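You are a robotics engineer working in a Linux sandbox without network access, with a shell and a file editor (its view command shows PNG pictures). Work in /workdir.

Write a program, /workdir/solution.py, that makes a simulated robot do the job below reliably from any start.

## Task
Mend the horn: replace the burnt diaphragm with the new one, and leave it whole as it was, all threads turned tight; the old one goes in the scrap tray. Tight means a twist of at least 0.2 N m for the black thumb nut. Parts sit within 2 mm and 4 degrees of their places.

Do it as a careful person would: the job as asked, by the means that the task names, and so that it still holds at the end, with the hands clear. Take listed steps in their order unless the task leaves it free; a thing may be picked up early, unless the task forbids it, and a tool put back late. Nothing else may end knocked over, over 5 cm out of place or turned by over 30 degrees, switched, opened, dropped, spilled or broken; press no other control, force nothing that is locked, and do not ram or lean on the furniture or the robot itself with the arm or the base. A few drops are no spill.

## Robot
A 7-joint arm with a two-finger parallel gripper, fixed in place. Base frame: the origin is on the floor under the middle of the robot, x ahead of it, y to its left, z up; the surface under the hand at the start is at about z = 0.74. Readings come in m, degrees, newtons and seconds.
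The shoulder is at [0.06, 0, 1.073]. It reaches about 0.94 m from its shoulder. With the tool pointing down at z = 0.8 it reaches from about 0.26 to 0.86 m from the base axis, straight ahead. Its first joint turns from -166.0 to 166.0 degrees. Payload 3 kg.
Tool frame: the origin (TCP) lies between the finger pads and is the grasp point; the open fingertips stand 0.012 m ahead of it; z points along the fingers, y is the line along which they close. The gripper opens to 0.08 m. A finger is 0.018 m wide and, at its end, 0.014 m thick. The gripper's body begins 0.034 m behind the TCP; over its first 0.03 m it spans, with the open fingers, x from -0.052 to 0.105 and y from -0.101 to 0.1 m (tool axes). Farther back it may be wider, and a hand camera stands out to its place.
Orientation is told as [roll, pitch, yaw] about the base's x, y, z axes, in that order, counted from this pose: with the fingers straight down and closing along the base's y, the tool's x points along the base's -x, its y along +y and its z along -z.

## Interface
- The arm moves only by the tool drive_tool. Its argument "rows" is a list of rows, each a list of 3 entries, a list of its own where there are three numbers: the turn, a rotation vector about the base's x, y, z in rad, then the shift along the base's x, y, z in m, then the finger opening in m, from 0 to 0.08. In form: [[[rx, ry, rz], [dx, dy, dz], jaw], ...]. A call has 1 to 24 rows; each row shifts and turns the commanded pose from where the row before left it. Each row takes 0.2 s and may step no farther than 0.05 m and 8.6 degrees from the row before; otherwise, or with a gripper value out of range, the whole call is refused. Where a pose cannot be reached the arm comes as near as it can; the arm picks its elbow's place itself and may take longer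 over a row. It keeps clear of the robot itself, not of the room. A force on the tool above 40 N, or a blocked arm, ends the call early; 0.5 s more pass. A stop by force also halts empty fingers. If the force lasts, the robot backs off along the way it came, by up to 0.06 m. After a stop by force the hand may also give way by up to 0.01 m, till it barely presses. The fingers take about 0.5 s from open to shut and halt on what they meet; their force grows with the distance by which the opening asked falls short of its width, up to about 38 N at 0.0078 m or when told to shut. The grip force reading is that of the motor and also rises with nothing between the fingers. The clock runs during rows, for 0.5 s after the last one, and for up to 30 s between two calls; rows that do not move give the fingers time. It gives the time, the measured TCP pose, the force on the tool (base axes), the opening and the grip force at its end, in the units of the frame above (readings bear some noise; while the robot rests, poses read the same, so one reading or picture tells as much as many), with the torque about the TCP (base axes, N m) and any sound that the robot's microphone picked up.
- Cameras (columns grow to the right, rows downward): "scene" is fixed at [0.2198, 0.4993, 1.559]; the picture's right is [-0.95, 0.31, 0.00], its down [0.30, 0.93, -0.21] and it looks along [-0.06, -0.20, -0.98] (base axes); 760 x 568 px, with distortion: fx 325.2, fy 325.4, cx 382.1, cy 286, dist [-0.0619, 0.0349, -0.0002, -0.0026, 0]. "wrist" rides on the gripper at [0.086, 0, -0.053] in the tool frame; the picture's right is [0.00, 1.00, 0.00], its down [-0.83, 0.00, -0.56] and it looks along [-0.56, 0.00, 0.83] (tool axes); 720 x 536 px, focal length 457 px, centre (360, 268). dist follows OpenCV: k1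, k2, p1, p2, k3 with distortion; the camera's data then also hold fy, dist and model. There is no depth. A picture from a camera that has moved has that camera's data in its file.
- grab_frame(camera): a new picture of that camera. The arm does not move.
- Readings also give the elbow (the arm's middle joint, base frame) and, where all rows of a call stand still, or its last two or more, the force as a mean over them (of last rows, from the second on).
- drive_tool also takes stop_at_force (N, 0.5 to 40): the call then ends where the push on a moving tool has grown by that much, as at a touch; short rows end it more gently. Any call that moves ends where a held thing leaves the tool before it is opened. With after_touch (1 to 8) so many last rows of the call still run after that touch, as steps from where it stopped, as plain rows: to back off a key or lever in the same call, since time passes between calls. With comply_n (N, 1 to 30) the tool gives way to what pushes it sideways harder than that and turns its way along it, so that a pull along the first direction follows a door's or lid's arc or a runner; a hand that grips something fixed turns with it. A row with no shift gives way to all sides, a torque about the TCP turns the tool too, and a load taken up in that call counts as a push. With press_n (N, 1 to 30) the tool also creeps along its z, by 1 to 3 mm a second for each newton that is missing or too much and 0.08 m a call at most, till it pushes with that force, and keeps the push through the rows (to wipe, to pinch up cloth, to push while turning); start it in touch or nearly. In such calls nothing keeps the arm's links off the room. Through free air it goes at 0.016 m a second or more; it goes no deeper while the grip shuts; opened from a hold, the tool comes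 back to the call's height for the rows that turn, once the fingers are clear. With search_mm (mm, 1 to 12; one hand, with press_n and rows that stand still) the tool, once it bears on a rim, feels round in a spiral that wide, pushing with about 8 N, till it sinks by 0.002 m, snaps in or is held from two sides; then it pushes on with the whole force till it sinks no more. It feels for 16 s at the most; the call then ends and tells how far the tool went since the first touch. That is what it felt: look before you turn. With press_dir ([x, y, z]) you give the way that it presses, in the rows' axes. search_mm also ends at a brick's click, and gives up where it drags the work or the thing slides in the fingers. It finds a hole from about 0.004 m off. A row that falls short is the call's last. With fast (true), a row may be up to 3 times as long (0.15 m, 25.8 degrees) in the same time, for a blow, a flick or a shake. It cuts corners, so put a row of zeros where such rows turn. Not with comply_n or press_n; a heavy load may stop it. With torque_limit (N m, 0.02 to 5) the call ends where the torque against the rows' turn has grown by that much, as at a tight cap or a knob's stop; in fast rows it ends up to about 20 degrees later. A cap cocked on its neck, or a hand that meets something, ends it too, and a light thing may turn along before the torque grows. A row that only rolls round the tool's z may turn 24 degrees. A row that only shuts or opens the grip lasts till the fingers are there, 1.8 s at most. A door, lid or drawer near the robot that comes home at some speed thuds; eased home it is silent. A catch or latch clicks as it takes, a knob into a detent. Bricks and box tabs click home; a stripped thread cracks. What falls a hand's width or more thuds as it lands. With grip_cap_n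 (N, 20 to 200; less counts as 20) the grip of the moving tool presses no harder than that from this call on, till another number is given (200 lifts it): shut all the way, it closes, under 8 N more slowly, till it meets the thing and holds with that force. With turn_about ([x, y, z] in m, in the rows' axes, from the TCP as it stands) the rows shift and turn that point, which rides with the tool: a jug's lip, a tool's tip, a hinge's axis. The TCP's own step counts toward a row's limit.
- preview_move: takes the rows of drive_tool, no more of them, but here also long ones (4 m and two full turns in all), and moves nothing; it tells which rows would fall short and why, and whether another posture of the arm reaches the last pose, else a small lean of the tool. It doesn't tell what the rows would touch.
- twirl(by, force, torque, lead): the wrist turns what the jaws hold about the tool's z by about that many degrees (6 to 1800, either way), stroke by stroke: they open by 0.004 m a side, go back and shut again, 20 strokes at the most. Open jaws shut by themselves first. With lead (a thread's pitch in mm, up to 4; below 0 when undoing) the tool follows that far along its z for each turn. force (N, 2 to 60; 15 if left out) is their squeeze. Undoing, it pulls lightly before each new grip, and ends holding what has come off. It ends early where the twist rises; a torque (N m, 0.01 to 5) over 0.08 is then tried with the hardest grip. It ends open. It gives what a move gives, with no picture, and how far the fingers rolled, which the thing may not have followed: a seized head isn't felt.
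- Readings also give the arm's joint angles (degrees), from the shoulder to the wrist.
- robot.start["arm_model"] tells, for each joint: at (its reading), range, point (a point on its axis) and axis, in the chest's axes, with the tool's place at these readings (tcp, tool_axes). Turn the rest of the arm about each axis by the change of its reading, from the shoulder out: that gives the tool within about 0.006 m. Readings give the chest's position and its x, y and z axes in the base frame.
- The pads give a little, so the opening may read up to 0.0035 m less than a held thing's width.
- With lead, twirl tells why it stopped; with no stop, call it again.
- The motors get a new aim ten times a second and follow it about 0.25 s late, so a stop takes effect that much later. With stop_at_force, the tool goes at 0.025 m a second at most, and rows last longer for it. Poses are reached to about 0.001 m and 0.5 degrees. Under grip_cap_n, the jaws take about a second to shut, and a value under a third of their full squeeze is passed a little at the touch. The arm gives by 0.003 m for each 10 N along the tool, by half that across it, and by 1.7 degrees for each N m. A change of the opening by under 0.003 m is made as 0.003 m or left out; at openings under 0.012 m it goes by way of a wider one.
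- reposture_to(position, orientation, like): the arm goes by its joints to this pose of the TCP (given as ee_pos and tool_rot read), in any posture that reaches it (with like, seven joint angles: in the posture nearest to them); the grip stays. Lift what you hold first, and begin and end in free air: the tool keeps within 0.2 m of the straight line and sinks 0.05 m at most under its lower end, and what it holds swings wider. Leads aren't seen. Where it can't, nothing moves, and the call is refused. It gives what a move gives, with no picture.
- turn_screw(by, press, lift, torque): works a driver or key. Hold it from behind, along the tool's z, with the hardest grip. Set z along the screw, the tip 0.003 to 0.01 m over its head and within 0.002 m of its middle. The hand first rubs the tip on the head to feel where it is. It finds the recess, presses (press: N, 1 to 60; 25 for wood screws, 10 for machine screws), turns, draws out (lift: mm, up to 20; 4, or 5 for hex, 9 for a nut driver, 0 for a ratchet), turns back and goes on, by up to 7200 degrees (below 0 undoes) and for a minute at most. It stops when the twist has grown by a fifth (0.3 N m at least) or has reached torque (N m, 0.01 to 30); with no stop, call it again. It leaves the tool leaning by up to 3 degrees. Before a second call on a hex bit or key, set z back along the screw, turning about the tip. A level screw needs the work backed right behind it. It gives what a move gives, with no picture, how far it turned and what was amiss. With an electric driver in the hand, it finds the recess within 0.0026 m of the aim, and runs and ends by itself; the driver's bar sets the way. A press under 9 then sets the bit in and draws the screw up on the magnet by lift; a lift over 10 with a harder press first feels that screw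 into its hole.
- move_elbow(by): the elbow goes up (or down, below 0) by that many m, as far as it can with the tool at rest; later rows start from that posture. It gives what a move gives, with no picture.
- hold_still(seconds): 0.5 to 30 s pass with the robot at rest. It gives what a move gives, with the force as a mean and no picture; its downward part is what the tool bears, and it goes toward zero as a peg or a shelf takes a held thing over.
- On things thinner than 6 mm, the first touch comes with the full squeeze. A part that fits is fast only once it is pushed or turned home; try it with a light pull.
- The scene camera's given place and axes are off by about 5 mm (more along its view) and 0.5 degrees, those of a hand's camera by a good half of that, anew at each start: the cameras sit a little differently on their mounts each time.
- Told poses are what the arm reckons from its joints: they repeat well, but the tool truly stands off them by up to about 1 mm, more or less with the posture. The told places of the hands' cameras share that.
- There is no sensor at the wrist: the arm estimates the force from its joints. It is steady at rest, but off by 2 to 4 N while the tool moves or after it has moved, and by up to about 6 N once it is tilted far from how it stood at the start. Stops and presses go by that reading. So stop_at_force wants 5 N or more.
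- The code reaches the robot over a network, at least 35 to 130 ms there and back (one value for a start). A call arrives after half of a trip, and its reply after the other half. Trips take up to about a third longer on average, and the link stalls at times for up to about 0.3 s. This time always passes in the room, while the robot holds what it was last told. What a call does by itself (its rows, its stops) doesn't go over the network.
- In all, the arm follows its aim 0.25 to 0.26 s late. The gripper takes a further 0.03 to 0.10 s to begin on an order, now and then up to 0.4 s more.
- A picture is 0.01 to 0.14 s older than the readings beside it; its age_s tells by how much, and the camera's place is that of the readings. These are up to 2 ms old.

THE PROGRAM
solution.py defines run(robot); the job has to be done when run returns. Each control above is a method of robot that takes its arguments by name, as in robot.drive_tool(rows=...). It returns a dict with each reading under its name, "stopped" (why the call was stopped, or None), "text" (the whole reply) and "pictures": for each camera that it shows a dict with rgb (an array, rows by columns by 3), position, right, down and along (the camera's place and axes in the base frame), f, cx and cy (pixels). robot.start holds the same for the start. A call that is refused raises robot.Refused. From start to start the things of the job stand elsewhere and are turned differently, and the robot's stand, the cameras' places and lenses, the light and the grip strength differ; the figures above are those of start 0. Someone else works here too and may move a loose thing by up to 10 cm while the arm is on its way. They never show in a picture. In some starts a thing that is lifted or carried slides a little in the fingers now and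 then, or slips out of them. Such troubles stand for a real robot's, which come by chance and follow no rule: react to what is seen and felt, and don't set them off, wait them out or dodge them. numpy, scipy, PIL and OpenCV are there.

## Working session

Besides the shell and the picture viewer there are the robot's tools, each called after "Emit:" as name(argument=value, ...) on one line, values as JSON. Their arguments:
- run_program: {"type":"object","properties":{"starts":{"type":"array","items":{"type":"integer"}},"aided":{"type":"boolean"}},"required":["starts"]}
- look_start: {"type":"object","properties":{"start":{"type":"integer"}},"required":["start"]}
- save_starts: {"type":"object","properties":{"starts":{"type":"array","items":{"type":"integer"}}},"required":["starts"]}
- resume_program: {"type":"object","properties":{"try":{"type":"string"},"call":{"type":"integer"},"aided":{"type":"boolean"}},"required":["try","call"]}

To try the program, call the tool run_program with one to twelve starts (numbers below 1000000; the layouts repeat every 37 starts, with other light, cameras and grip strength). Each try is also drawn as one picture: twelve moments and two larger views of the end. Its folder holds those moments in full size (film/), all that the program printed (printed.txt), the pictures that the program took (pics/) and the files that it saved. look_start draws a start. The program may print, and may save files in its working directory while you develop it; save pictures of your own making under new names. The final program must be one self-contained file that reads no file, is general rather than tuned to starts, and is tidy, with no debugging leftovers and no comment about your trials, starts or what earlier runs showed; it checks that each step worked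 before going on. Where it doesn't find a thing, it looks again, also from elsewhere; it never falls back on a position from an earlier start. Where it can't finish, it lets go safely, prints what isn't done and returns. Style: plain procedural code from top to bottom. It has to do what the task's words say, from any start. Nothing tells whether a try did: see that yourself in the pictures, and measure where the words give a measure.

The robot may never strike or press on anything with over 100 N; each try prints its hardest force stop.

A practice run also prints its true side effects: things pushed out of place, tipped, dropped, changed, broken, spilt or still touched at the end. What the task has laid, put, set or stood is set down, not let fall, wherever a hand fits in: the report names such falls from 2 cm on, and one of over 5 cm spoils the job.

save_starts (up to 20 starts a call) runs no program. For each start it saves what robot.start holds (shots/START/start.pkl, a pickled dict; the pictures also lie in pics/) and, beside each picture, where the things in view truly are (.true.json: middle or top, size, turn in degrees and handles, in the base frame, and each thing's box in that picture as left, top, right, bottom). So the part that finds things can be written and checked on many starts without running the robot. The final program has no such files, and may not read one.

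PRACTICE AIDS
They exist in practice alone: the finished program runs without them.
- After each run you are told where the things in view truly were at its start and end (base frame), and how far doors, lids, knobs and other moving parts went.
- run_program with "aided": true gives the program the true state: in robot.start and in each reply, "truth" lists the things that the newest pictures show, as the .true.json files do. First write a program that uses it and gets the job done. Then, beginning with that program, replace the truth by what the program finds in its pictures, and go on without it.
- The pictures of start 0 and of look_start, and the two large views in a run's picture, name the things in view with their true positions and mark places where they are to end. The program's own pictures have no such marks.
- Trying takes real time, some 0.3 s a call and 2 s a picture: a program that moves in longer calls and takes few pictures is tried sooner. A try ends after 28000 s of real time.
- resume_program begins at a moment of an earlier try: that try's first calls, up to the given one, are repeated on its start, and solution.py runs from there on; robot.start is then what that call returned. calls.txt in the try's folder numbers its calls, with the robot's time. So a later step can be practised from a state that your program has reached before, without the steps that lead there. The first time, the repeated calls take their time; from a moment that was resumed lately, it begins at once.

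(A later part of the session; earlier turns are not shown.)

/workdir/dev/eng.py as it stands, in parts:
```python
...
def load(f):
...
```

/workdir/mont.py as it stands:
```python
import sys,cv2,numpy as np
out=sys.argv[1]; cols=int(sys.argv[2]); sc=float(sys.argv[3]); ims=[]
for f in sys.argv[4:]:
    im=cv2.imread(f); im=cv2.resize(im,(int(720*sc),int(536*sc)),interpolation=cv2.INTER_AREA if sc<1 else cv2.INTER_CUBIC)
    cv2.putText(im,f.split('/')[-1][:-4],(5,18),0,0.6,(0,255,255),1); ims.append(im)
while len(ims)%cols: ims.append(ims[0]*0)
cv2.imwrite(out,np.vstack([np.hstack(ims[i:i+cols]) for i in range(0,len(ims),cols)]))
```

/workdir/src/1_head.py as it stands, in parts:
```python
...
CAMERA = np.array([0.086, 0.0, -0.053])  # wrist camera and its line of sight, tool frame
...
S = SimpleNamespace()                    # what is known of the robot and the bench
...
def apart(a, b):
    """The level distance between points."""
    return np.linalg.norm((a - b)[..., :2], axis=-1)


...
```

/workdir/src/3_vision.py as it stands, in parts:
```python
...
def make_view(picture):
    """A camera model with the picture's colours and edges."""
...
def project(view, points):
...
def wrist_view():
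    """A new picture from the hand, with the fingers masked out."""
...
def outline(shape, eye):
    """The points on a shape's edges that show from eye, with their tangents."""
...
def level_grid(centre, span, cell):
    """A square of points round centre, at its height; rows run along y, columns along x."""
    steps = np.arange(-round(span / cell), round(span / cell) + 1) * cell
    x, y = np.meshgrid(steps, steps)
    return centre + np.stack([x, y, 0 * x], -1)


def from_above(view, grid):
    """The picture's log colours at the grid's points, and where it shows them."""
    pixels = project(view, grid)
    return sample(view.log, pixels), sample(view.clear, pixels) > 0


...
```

Emit:
run_program(starts=[1,2,5,7,10,12,15,22,24,28,32,35])

```text
start 1: the program ran to its end; ended at 32 s after 24 calls; force stops 0; side effects: none; picture: runs/014_start1/film.png
truly, at the start (base frame, m): horn driver middle [0.413, 0.607, 0.801], turned 1.0 degrees; diaphragm middle [0.605, 0.52, 0.749], turned -151.0 degrees; driver cover middle [0.413, 0.607, 0.854], turned 1.0 degrees; black thumb nut middle [0.412, 0.653, 0.862], turned 1.0 degrees; black thumb nut middle [0.374, 0.583, 0.862], turned 1.0 degrees; black thumb nut middle [0.454, 0.585, 0.862], turned 1.0 degrees; scrap tray top [0.23, 0.65, 0.744], turned 0.0 degrees
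truly, at the end (base frame, m): horn driver middle [0.413, 0.607, 0.801], turned 1.0 degrees; diaphragm middle [0.605, 0.52, 0.749], turned -151.0 degrees; driver cover middle [0.413, 0.607, 0.854], turned 1.0 degrees; black thumb nut middle [0.412, 0.653, 0.862], turned 1.0 degrees; black thumb nut middle [0.374, 0.583, 0.862], turned 1.0 degrees; black thumb nut middle [0.454, 0.585, 0.862], turned 1.0 degrees; scrap tray top [0.23, 0.65, 0.744], turned 0.0 degrees; scrap tray middle [0.23, 0.65, 0.752], turned 0.0 degrees; horn driver leaflet middle [0.318, 0.921, 0.873], turned -2.0 degrees
horn [0.4127, 0.6041, 0.743] [0.82, 0.31, 0.31]
cal [0.4129, 0.6059, 0.743] 0.7482 [0.8808, 1.3079, -0.3743, -0.2712, -2.1539, -0.7905]
touch [0.4133, 0.6064, 0.8881] 0.7401

start 2: the program ran to its end; ended at 33 s after 24 calls; force stops 0; side effects: none; picture: runs/014_start2/film.png
truly, at the start (base frame, m): horn driver middle [0.445, 0.652, 0.801], turned 5.0 degrees; diaphragm middle [0.371, 0.478, 0.749], turned -16.0 degrees; driver cover middle [0.445, 0.652, 0.854], turned 5.0 degrees; black thumb nut middle [0.441, 0.698, 0.862], turned 5.0 degrees; black thumb nut middle [0.407, 0.625, 0.862], turned 5.0 degrees; black thumb nut middle [0.487, 0.632, 0.862], turned 5.0 degrees; scrap tray top [0.18, 0.65, 0.744], turned 0.0 degrees
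truly, at the end (base frame, m): horn driver middle [0.445, 0.652, 0.801], turned 5.0 degrees; diaphragm middle [0.371, 0.478, 0.749], turned -16.0 degrees; driver cover middle [0.445, 0.652, 0.854], turned 5.0 degrees; black thumb nut middle [0.441, 0.698, 0.862], turned 5.0 degrees; black thumb nut middle [0.407, 0.625, 0.862], turned 5.0 degrees; black thumb nut middle [0.487, 0.632, 0.862], turned 5.0 degrees; scrap tray top [0.18, 0.65, 0.744], turned 0.0 degrees; horn driver leaflet middle [0.35, 0.907, 0.873], turned -1.0 degrees; scrap tray middle [0.18, 0.65, 0.752], turned 0.0 degrees
horn [0.4456, 0.6526, 0.7444] [0.82, 0.21, 0.28]
cal [0.4446, 0.6526, 0.7444] 0.7693 [-0.9395, 1.1339, 0.4375, 1.6832, 2.3212, 0.236]
touch [0.4449, 0.6525, 0.8882] 0.7402

start 5: the program ran to its end; ended at 31 s after 23 calls; force stops 0; side effects: none; picture: runs/014_start5/film.png
truly, at the start (base frame, m): horn driver middle [0.536, 0.451, 0.801], turned 51.0 degrees; diaphragm middle [0.754, 0.504, 0.749], turned 65.0 degrees; driver cover middle [0.536, 0.451, 0.854], turned 51.0 degrees; black thumb nut middle [0.5, 0.479, 0.862], turned 51.0 degrees; black thumb nut middle [0.529, 0.405, 0.862], turned 51.0 degrees; black thumb nut middle [0.578, 0.468, 0.862], turned 51.0 degrees; scrap tray top [0.33, 0.55, 0.744], turned 0.0 degrees
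truly, at the end (base frame, m): horn driver middle [0.536, 0.451, 0.801], turned 51.0 degrees; diaphragm middle [0.754, 0.504, 0.749], turned 65.0 degrees; driver cover middle [0.536, 0.451, 0.854], turned 51.0 degrees; black thumb nut middle [0.5, 0.479, 0.862], turned 52.0 degrees; black thumb nut middle [0.529, 0.405, 0.862], turned 52.0 degrees; black thumb nut middle [0.578, 0.468, 0.862], turned 52.0 degrees; scrap tray top [0.33, 0.55, 0.744], turned 0.0 degrees; scrap tray middle [0.33, 0.55, 0.752], turned 0.0 degrees; horn driver leaflet middle [0.596, 0.779, 0.873], turned 16.0 degrees
horn [0.5382, 0.4507, 0.7346] [0.87, 0.27, 0.27]
cal [0.5361, 0.4503, 0.7346] 0.7933 [-0.1087, -3.3878, -0.0557, -1.7987, 2.154, 0.8993]
touch [0.5362, 0.4504, 0.888] 0.74

start 7: the program ran to its end; ended at 31 s after 23 calls; force stops 0; side effects: none; picture: runs/014_start7/film.png
truly, at the start (base frame, m): horn driver middle [0.443, 0.535, 0.801], turned 12.0 degrees; diaphragm middle [0.663, 0.444, 0.749], turned -4.0 degrees; driver cover middle [0.443, 0.535, 0.854], turned 12.0 degrees; black thumb nut middle [0.434, 0.58, 0.862], turned 12.0 degrees; black thumb nut middle [0.409, 0.504, 0.862], turned 12.0 degrees; black thumb nut middle [0.487, 0.521, 0.862], turned 12.0 degrees; scrap tray top [0.23, 0.6, 0.744], turned 0.0 degrees; scrap tray middle [0.23, 0.6, 0.752], turned 0.0 degrees
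truly, at the end (base frame, m): horn driver middle [0.443, 0.535, 0.801], turned 12.0 degrees; diaphragm middle [0.663, 0.444, 0.749], turned -4.0 degrees; driver cover middle [0.443, 0.535, 0.854], turned 12.0 degrees; black thumb nut middle [0.434, 0.58, 0.862], turned 12.0 degrees; black thumb nut middle [0.409, 0.504, 0.862], turned 12.0 degrees; black thumb nut middle [0.487, 0.521, 0.862], turned 12.0 degrees; scrap tray top [0.23, 0.6, 0.744], turned 0.0 degrees; scrap tray middle [0.23, 0.6, 0.752], turned 0.0 degrees; horn driver leaflet middle [0.332, 0.872, 0.873], turned 4.0 degrees
horn [0.4407, 0.5306, 0.7432] [0.85, 0.28, 0.29]
cal [0.4426, 0.5349, 0.7432] 0.7679 [-0.4851, 5.0194, -0.9882, 0.7552, -0.4019, 0.285]
touch [0.4419, 0.5346, 0.8884] 0.7404

start 10: the program ran to its end; ended at 29 s after 21 calls; force stops 0; side effects: none; picture: runs/014_start10/film.png
truly, at the start (base frame, m): horn driver middle [0.564, 0.466, 0.801], turned 29.0 degrees; diaphragm middle [0.793, 0.395, 0.749], turned -126.0 degrees; driver cover middle [0.564, 0.466, 0.854], turned 29.0 degrees; black thumb nut middle [0.542, 0.506, 0.862], turned 29.0 degrees; black thumb nut middle [0.541, 0.427, 0.862], turned 29.0 degrees; black thumb nut middle [0.61, 0.465, 0.862], turned 29.0 degrees; scrap tray top [0.33, 0.5, 0.744], turned 0.0 degrees
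truly, at the end (base frame, m): horn driver middle [0.564, 0.466, 0.801], turned 29.0 degrees; diaphragm middle [0.793, 0.395, 0.749], turned -126.0 degrees; driver cover middle [0.564, 0.466, 0.854], turned 29.0 degrees; black thumb nut middle [0.542, 0.506, 0.862], turned 29.0 degrees; black thumb nut middle [0.541, 0.427, 0.862], turned 29.0 degrees; black thumb nut middle [0.61, 0.465, 0.862], turned 29.0 degrees; scrap tray top [0.33, 0.5, 0.744], turned 0.0 degrees; scrap tray middle [0.33, 0.5, 0.752], turned 0.0 degrees; horn driver leaflet middle [0.538, 0.757, 0.873], turned 4.0 degrees
horn [0.5636, 0.464, 0.7379] [0.75, 0.25, 0.23]
cal [0.5635, 0.4652, 0.7379] 0.7714 [0.104, 0.4029, -0.3527, 1.9461, 2.9299, 1.9568]
touch [0.5633, 0.4648, 0.8882] 0.7402

start 12: the program ran to its end; ended at 32 s after 24 calls; force stops 0; side effects: none; picture: runs/014_start12/film.png
truly, at the start (base frame, m): horn driver middle [0.378, 0.63, 0.801], turned -25.0 degrees; diaphragm middle [0.625, 0.564, 0.749], turned 77.0 degrees; driver cover middle [0.378, 0.629, 0.854], turned -25.0 degrees; black thumb nut middle [0.398, 0.671, 0.862], turned -25.0 degrees; black thumb nut middle [0.333, 0.625, 0.862], turned -25.0 degrees; black thumb nut middle [0.405, 0.592, 0.862], turned -25.0 degrees; scrap tray top [0.18, 0.7, 0.744], turned 0.0 degrees; blue lead middle [-0.1, 0.564, 0.743]; scrap tray middle [0.18, 0.7, 0.752], turned 0.0 degrees; blue plug middle [-0.076, 0.689, 0.747], turned 0.0 degrees; blue plug middle [-0.124, 0.689, 0.747], turned 0.0 degrees
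truly, at the end (base frame, m): horn driver middle [0.378, 0.63, 0.801], turned -25.0 degrees; diaphragm middle [0.625, 0.564, 0.749], turned 77.0 degrees; driver cover middle [0.378, 0.629, 0.854], turned -25.0 degrees; black thumb nut middle [0.398, 0.671, 0.862], turned -25.0 degrees; black thumb nut middle [0.333, 0.625, 0.862], turned -25.0 degrees; black thumb nut middle [0.405, 0.592, 0.862], turned -25.0 degrees; scrap tray top [0.18, 0.7, 0.744], turned 0.0 degrees; scrap tray middle [0.18, 0.7, 0.752], turned 0.0 degrees; horn driver leaflet middle [0.292, 0.895, 0.873], turned -3.0 degrees
horn [0.3807, 0.6332, 0.7289] [0.82, 0.25, 0.31]
cal [0.3785, 0.6297, 0.7289] 0.4046 [1.0204, 0.3534, 3.4142, 30.0021, -2.9596, -2.3078]
touch [0.3782, 0.6295, 0.8882] 0.7402

start 15: the program ran to its end; ended at 30 s after 21 calls; force stops 0; side effects: none; picture: runs/014_start15/film.png
truly, at the start (base frame, m): horn driver middle [0.59, 0.536, 0.801], turned -1.0 degrees; diaphragm middle [0.753, 0.473, 0.749], turned 18.0 degrees; driver cover middle [0.59, 0.536, 0.854], turned -1.0 degrees; black thumb nut middle [0.591, 0.582, 0.862], turned -1.0 degrees; black thumb nut middle [0.55, 0.514, 0.862], turned -1.0 degrees; black thumb nut middle [0.629, 0.512, 0.862], turned -1.0 degrees; scrap tray top [0.38, 0.55, 0.744], turned 0.0 degrees; blue plug middle [0.076, 0.538, 0.747], turned 0.0 degrees; blue plug middle [0.124, 0.538, 0.747], turned 0.0 degrees; test speaker middle [0.1, 0.685, 0.786], turned 0.0 degrees; yellow plug middle [-0.006, 0.539, 0.747], turned 0.0 degrees; blue lead middle [0.1, 0.414, 0.743]; crossover unit middle [-0.165, 0.685, 0.777], turned 0.0 degrees
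truly, at the end (base frame, m): horn driver middle [0.59, 0.536, 0.801], turned -1.0 degrees; diaphragm middle [0.753, 0.473, 0.749], turned 18.0 degrees; driver cover middle [0.59, 0.536, 0.854], turned -1.0 degrees; black thumb nut middle [0.591, 0.582, 0.862], turned -1.0 degrees; black thumb nut middle [0.55, 0.514, 0.862], turned -1.0 degrees; black thumb nut middle [0.629, 0.512, 0.862], turned -1.0 degrees; scrap tray top [0.38, 0.55, 0.744], turned 0.0 degrees; scrap tray middle [0.38, 0.55, 0.752], turned 0.0 degrees; horn driver leaflet middle [0.475, 0.771, 0.873], turned -1.0 degrees
horn [0.591, 0.5353, 0.7386] [0.83, 0.32, 0.28]
cal [0.5887, 0.5371, 0.7386] 0.7699 [2.5295, -0.4367, -0.3702, 0.5321, -1.0643, -0.2975]
touch [0.5887, 0.537, 0.8882] 0.7402

start 22: the program ran to its end; ended at 30 s after 21 calls; force stops 0; side effects: none; picture: runs/014_start22/film.png
truly, at the start (base frame, m): horn driver middle [0.545, 0.592, 0.801], turned -21.0 degrees; diaphragm middle [0.737, 0.517, 0.749], turned -8.0 degrees; driver cover middle [0.545, 0.592, 0.854], turned -21.0 degrees; black thumb nut middle [0.562, 0.635, 0.862], turned -21.0 degrees; black thumb nut middle [0.5, 0.584, 0.862], turned -21.0 degrees; black thumb nut middle [0.574, 0.556, 0.862], turned -21.0 degrees; scrap tray top [0.28, 0.65, 0.744], turned 0.0 degrees
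truly, at the end (base frame, m): horn driver middle [0.545, 0.592, 0.801], turned -21.0 degrees; diaphragm middle [0.737, 0.517, 0.749], turned -8.0 degrees; driver cover middle [0.545, 0.592, 0.854], turned -21.0 degrees; black thumb nut middle [0.562, 0.635, 0.862], turned -21.0 degrees; black thumb nut middle [0.5, 0.584, 0.862], turned -21.0 degrees; black thumb nut middle [0.574, 0.556, 0.862], turned -21.0 degrees; scrap tray top [0.28, 0.65, 0.744], turned 0.0 degrees; scrap tray middle [0.28, 0.65, 0.752], turned 0.0 degrees; horn driver leaflet middle [0.454, 0.898, 0.873], turned -20.0 degrees
horn [0.5432, 0.5955, 0.7368] [0.84, 0.29, 0.32]
cal [0.5446, 0.5914, 0.7368] 0.7954 [-1.8322, -3.2373, -0.3382, -1.2212, 0.484, 0.4993]
touch [0.5443, 0.5909, 0.8881] 0.7401

start 24: the program ran to its end; ended at 32 s after 24 calls; force stops 0; side effects: none; picture: runs/014_start24/film.png
truly, at the start (base frame, m): horn driver middle [0.441, 0.627, 0.801], turned 40.0 degrees; diaphragm middle [0.679, 0.505, 0.749], turned 46.0 degrees; driver cover middle [0.441, 0.627, 0.854], turned 40.0 degrees; black thumb nut middle [0.411, 0.662, 0.862], turned 40.0 degrees; black thumb nut middle [0.425, 0.584, 0.862], turned 40.0 degrees; black thumb nut middle [0.486, 0.635, 0.862], turned 40.0 degrees; scrap tray top [0.23, 0.65, 0.744], turned 0.0 degrees; scrap tray middle [0.23, 0.65, 0.752], turned 0.0 degrees
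truly, at the end (base frame, m): horn driver middle [0.441, 0.627, 0.801], turned 40.0 degrees; diaphragm middle [0.679, 0.505, 0.749], turned 46.0 degrees; driver cover middle [0.441, 0.627, 0.854], turned 40.0 degrees; black thumb nut middle [0.411, 0.662, 0.862], turned 40.0 degrees; black thumb nut middle [0.425, 0.584, 0.862], turned 40.0 degrees; black thumb nut middle [0.486, 0.635, 0.862], turned 40.0 degrees; scrap tray top [0.23, 0.65, 0.744], turned 0.0 degrees; scrap tray middle [0.23, 0.65, 0.752], turned 0.0 degrees; horn driver leaflet middle [0.391, 0.905, 0.873], turned -2.0 degrees
horn [0.4411, 0.6244, 0.7346] [0.84, 0.35, 0.27]
cal [0.4398, 0.6272, 0.7346] 0.7753 [1.0887, -2.1386, 0.1181, -4.6729, 2.0676, 0.3053]
touch [0.4404, 0.6274, 0.8885] 0.7405

start 28: the program ran to its end; ended at 32 s after 24 calls; force stops 0; side effects: none; picture: runs/014_start28/film.png
truly, at the start (base frame, m): horn driver middle [0.557, 0.574, 0.801], turned -1.0 degrees; diaphragm middle [0.799, 0.455, 0.749], turned 36.0 degrees; driver cover middle [0.557, 0.574, 0.854], turned -1.0 degrees; black thumb nut middle [0.558, 0.62, 0.862], turned -1.0 degrees; black thumb nut middle [0.516, 0.552, 0.862], turned -1.0 degrees; black thumb nut middle [0.596, 0.55, 0.862], turned -1.0 degrees; scrap tray top [0.33, 0.6, 0.744], turned 0.0 degrees
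truly, at the end (base frame, m): horn driver middle [0.557, 0.574, 0.801], turned -1.0 degrees; driver cover middle [0.557, 0.574, 0.854], turned -1.0 degrees; black thumb nut middle [0.558, 0.62, 0.862], turned -1.0 degrees; black thumb nut middle [0.516, 0.552, 0.862], turned -1.0 degrees; black thumb nut middle [0.596, 0.55, 0.862], turned -1.0 degrees; scrap tray top [0.33, 0.6, 0.744], turned 0.0 degrees; horn driver leaflet middle [0.527, 0.846, 0.873], turned -14.0 degrees; scrap tray middle [0.33, 0.6, 0.752], turned 0.0 degrees
horn [0.5557, 0.5691, 0.7426] [0.77, 0.25, 0.22]
cal [0.5573, 0.5737, 0.7426] 0.7652 [1.6936, 3.2103, 1.1292, -1.443, -3.7138, -3.4917]
touch [0.5571, 0.5735, 0.8883] 0.7403

start 32: the program ran to its end; ended at 29 s after 21 calls; force stops 0; side effects: none; picture: runs/014_start32/film.png
truly, at the start (base frame, m): horn driver middle [0.666, 0.044, 0.801], turned -26.0 degrees; diaphragm middle [0.748, -0.151, 0.749], turned -36.0 degrees; driver cover middle [0.666, 0.044, 0.854], turned -26.0 degrees; black thumb nut middle [0.686, 0.086, 0.862], turned -26.0 degrees; black thumb nut middle [0.62, 0.042, 0.862], turned -26.0 degrees; black thumb nut middle [0.691, 0.006, 0.862], turned -26.0 degrees; scrap tray top [0.552, 0.226, 0.744], turned -45.0 degrees
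truly, at the end (base frame, m): horn driver middle [0.666, 0.044, 0.801], turned -26.0 degrees; diaphragm middle [0.748, -0.151, 0.749], turned -36.0 degrees; driver cover middle [0.666, 0.044, 0.854], turned -26.0 degrees; black thumb nut middle [0.686, 0.086, 0.862], turned -26.0 degrees; black thumb nut middle [0.62, 0.042, 0.862], turned -26.0 degrees; black thumb nut middle [0.691, 0.006, 0.862], turned -26.0 degrees; scrap tray top [0.552, 0.226, 0.744], turned -45.0 degrees; horn driver leaflet middle [0.773, 0.279, 0.873], turned -44.0 degrees; scrap tray middle [0.552, 0.226, 0.752], turned -45.0 degrees
horn [0.6673, 0.0481, 0.7399] [0.8, 0.31, 0.28]
cal [0.6659, 0.0476, 0.7399] 0.7734 [-1.3147, -0.192, 0.6775, 2.7755, -1.3189, 1.2556]
touch [0.6657, 0.0476, 0.8885] 0.7405

start 35: the program ran to its end; ended at 31 s after 24 calls; force stops 0; side effects: none; picture: runs/014_start35/film.png
truly, at the start (base frame, m): horn driver middle [0.342, 0.481, 0.801], turned 9.0 degrees; diaphragm middle [0.616, 0.545, 0.749], turned -8.0 degrees; driver cover middle [0.342, 0.481, 0.854], turned 9.0 degrees; black thumb nut middle [0.335, 0.526, 0.862], turned 9.0 degrees; black thumb nut middle [0.306, 0.452, 0.862], turned 9.0 degrees; black thumb nut middle [0.385, 0.464, 0.862], turned 9.0 degrees; scrap tray top [0.384, 0.673, 0.744], turned 75.0 degrees
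truly, at the end (base frame, m): horn driver middle [0.342, 0.481, 0.801], turned 9.0 degrees; diaphragm middle [0.616, 0.545, 0.749], turned -8.0 degrees; driver cover middle [0.342, 0.481, 0.854], turned 9.0 degrees; black thumb nut middle [0.335, 0.526, 0.862], turned 9.0 degrees; black thumb nut middle [0.306, 0.452, 0.862], turned 9.0 degrees; black thumb nut middle [0.385, 0.464, 0.862], turned 9.0 degrees; scrap tray top [0.384, 0.673, 0.744], turned 75.0 degrees; scrap tray middle [0.384, 0.673, 0.752], turned 75.0 degrees; horn driver leaflet middle [0.399, 0.881, 0.873], turned 0.0 degrees
horn [0.3374, 0.4782, 0.7484] [0.76, 0.19, 0.16]
cal [0.3403, 0.4812, 0.7484] 0.3618 [-1.897, 5.8701, -0.596, -0.4083, 1.7188, 1.57]
touch [0.3406, 0.4807, 0.8888] 0.7408
```

```bash
cd /workdir && ls runs/014_start12/pics runs/014_start12; cat runs/014_start12/log.txt | cut -c1-190; python3 mont.py view/a.png 8 0.34 $(for s in 1 2 5 7 10 12 15 22 24 28 32 35; do ls runs/014_start$s/pics/*wrist.png | sed -n 2,5p; done)
```

```text
runs/014_start12:
calls.txt
film
film.png
h.pkl
log.txt
pics
printed.txt
solution.py

runs/014_start12/pics:
000_scene.json
000_scene.png
000_wrist.json
000_wrist.png
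002_wrist.json
002_wrist.png
005_wrist.json
005_wrist.png
007_wrist.json
007_wrist.png
009_wrist.json
009_wrist.png
012_wrist.json
012_wrist.png
014_wrist.json
014_wrist.png
017_wrist.json
017_wrist.png
019_wrist.json
019_wrist.png
029_wrist.json
029_wrist.png
   drive 13 {} t3.5 p[0.4438, 0.3194, 1.1204] r[-0.1, 14.8, 39.6] F[-1.4, 0.6, 0.5] T[-0.2, -0.14, 0.09] w0.0799 g0 J[45, 0, -5, 109, 0, 85, 0]  
   drive 6 {} t5.3 p[0.2961, 0.4412, 1.1202] r[0.0, 15.0, 61.8] F[-0.4, -0.4, 0.4] T[-0.11, 0.03, 0.09] w0.0799 g0 J[55, 0, 6, 109, 0, 86, 0]  
   drive 7 {} t7.5 p[0.0884, 0.4989, 1.1202] r[0.0, 15.4, 87.0] F[-0.6, 0.7, -0.2] T[-0.15, 0.01, -0.12] w0.0799 g0 J[66, 0, 20, 109, 0, 86, 0]  
   drive 7 {} t9.6 p[-0.1261, 0.4639, 1.1202] r[-0.1, 14.7, 111.8] F[0.0, 1.1, 0.1] T[-0.21, 0.14, -0.17] w0.0799 g0 J[77, -1, 34, 110, 0, 85, 0]  
horn [0.3807, 0.6332, 0.7289] [0.82, 0.25, 0.31]
   drive 19 {} t14.3 p[0.3846, 0.6397, 0.9361] r[0.2, 0.2, -118.0] F[-0.4, 0.8, 0.8] T[-0.16, 0.02, -0.12] w0.0799 g0 J[40, 41, 29, 83, -22, 61, -167]  
   drive 12 {} t17.3 p[0.3864, 0.6317, 0.9371] r[-0.1, -0.2, 161.6] F[-0.3, 0.3, 1.2] T[0.03, -0.01, -0.19] w0.0799 g0 J[50, 37, 16, 85, -11, 58, -92]  
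   drive 12 {} t20.3 p[0.3802, 0.626, 0.9376] r[0.0, 0.3, 81.5] F[-0.4, 0.6, -0.2] T[-0.05, -0.06, -0.08] w0.0799 g0 J[61, 35, 1, 87, -1, 57, -17]  
   drive 12 {} t23.4 p[0.3733, 0.6325, 0.9373] r[0.0, -0.2, 2.2] F[0.3, 0.5, 0.4] T[-0.01, 0.12, -0.06] w0.0799 g0 J[71, 35, -10, 87, 6, 57, 57]  
cal [0.3785, 0.6297, 0.7289] 0.4046 [1.0204, 0.3534, 3.4142, 30.0021, -2.9596, -2.3078]
   drive 9 {} t25.9 p[0.3782, 0.63, 0.8987] r[-0.1, 0.0, 62.0] F[0.1, 0.9, 1.0] T[-0.2, 0.17, -0.18] w0.0000 g33 J[63, 38, 0, 88, 0, 53, 1]  
   drive 2 {} t26.9 p[0.3791, 0.6292, 0.8888] r[-0.1, 0.0, 61.4] F[0.3, 0.6, 0.6] T[-0.01, 0.14, -0.22] w0.0000 g33 J[63, 39, 0, 88, 0, 52, 1]  
   drive 2 {} t27.8 p[0.3783, 0.63, 0.8898] r[0.4, -0.2, 61.9] F[0.0, 0.8, 0.1] T[-0.11, 0.13, -0.25] w0.0000 g33 J[63, 39, 0, 88, 0, 52, 0]  
   drive 2 {} t28.8 p[0.3789, 0.6298, 0.8882] r[-0.1, 0.0, 61.9] F[0.2, 0.9, 0.4] T[-0.18, 0.22, -0.21] w0.0000 g32 J[63, 39, 0, 88, 0, 52, 1]  
   drive 2 {} t29.7 p[0.3789, 0.6299, 0.8894] r[-0.1, -0.1, 61.9] F[0.3, 0.6, 0.1] T[-0.13, 0.25, -0.2] w0.0000 g32 J[63, 39, 0, 88, 0, 52, 1]  
   drive 6 {'stop_at_force': 6} t30.8 p[0.3782, 0.6295, 0.8882] r[-0.1, 0.0, 62.0] F[0.3, 1.1, 0.6] T[-0.11, 0.14, -0.22] w0.0000 g33 J[63, 39, 0, 88, 0, 52, 1] stopped in row 3: the force o
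touch [0.3782, 0.6295, 0.8882] 0.7402
   drive 2 {} t31.8 p[0.3789, 0.6298, 0.8983] r[-0.1, 0.0, 61.9] F[0.6, 0.2, 0.1] T[-0.06, 0.09, -0.07] w0.0000 g33 J[63, 38, 0, 88, 0, 53, 1]  
```

View /workdir/view/a.png

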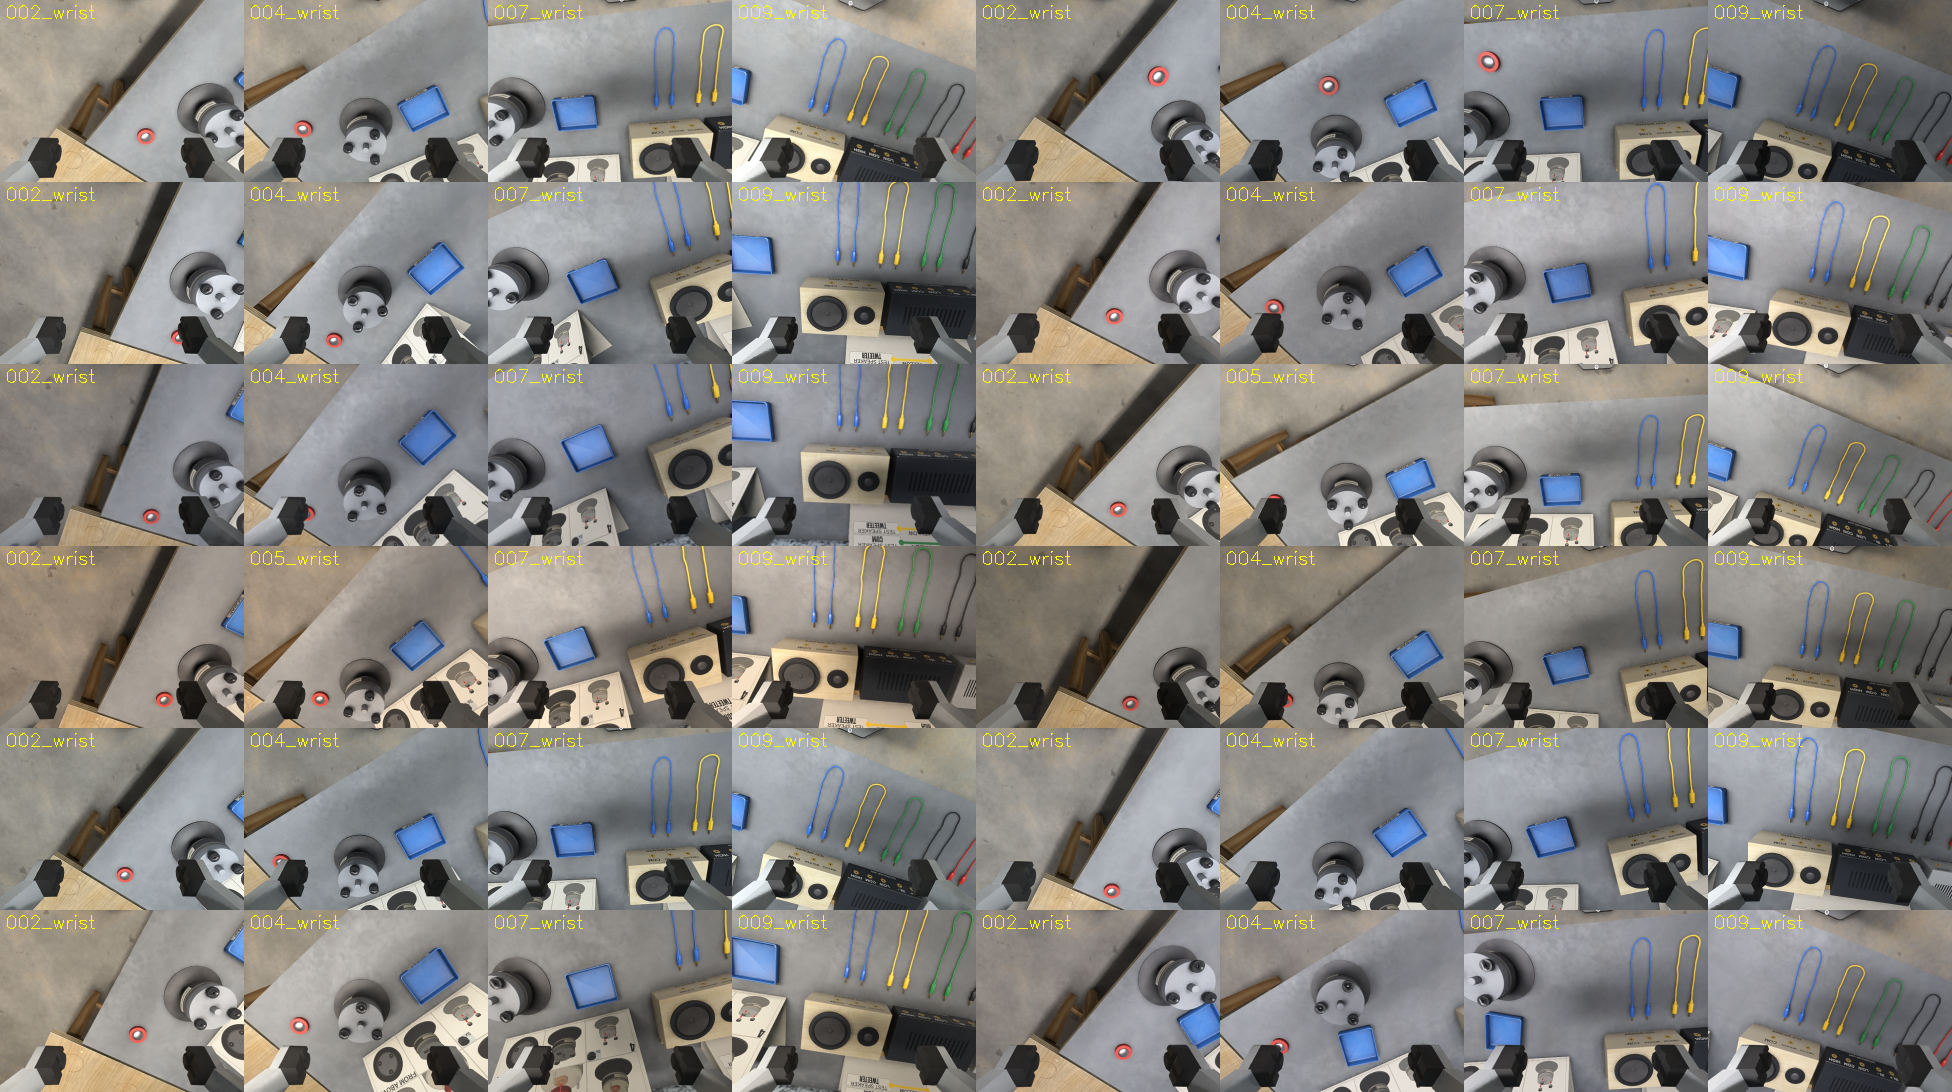

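```bash
cd /workdir/dev && cat > common.py <<'E'
import pickle,json,sys,time,glob
exec(open('/workdir/src/1_head.py').read()); exec(open('/workdir/src/3_vision.py').read())
np.set_printoptions(precision=4,suppress=True,linewidth=200)
def note(*a): print(*a)
def loadpic(f):
    p=json.load(open(f[:-4]+'.json')); p['rgb']=cv2.imread(f)[:,:,::-1].copy(); return p
def wview(f,width=0.08,cam=np.zeros(6)):
    p=loadpic(f); v=make_view(p)
    A=np.array([[0,1,0],[-0.8263,0,-0.5633],[-0.5633,0,0.8263]]).T
    S.axes=v.axes@A.T; S.pos=v.eye-S.axes@CAMERA; S.width=width; S.camera=cam
    S.robot=SimpleNamespace(grab_frame=lambda camera:{'pictures':{'wrist':p}})
    v=wrist_view(); v.rgb=p['rgb']; v.name=f; v.tool=(S.pos,S.axes); return v
def draw(v,items,sc=1,gamma=0.7):
    im=(255*(v.rgb[:,:,::-1]/255)**gamma*(0.6+0.4*v.clear[...,None])).astype('u1'); im=cv2.resize(im,None,fx=sc,fy=sc,interpolation=cv2.INTER_CUBIC)
    for shape,p,r in items:
        P,_=outline(shape,(v.eye-p)@r)
        for u,w in project(v,p+P@r.T): cv2.circle(im,(int(round((u+.5)*sc-.5)),int(round((w+.5)*sc-.5))),0 if sc<2 else 1,(0,255,0),-1)
    return im
def tile(ims,cols,name):
    ims=list(ims)
    while len(ims)%cols: ims.append(ims[0]*0)
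    cv2.imwrite('/workdir/view/'+name,np.vstack([np.hstack(ims[i:i+cols]) for i in range(0,len(ims),cols)]))
E
cat > t2.py <<'E'
exec(open('common.py').read())
ims=[]
for s in (1,5,10,15,22,24,28,35):
    d=f'../runs/014_start{s}'; h=pickle.load(open(d+'/h.pkl','rb')); V=[wview(f) for f in sorted(glob.glob(d+'/pics/*wrist.png'))[1:4]]
    grid=level_grid(h['h'],0.48,0.003)
    L=[from_above(v,grid) for v in V]
    near=(apart(grid,h['h'])>0.1)&(apart(grid,h['h'])<0.16)
    for c,seen in L:
        c=cv2.GaussianBlur(c,(0,0),1.0); warm=c[...,0]-c[...,2]; green=c[...,1]-(c[...,0]+c[...,2])/2
        w0,g0=np.median(warm[near&seen]),np.median(green[near&seen])
        im=np.dstack([128+(c.mean(2)-np.median(c.mean(2)[near&seen]))*100,128+(green-g0)*900,128+(warm-w0)*600]).clip(0,255).astype('u1')*seen[...,None]
        ims.append(im[::-1].astype('u1'))
tile(ims,6,'a.png')
cv2.imwrite('../view/b.png',draw(V[0],[]))
E
python3 t2.py
```

```text
(no output)
```

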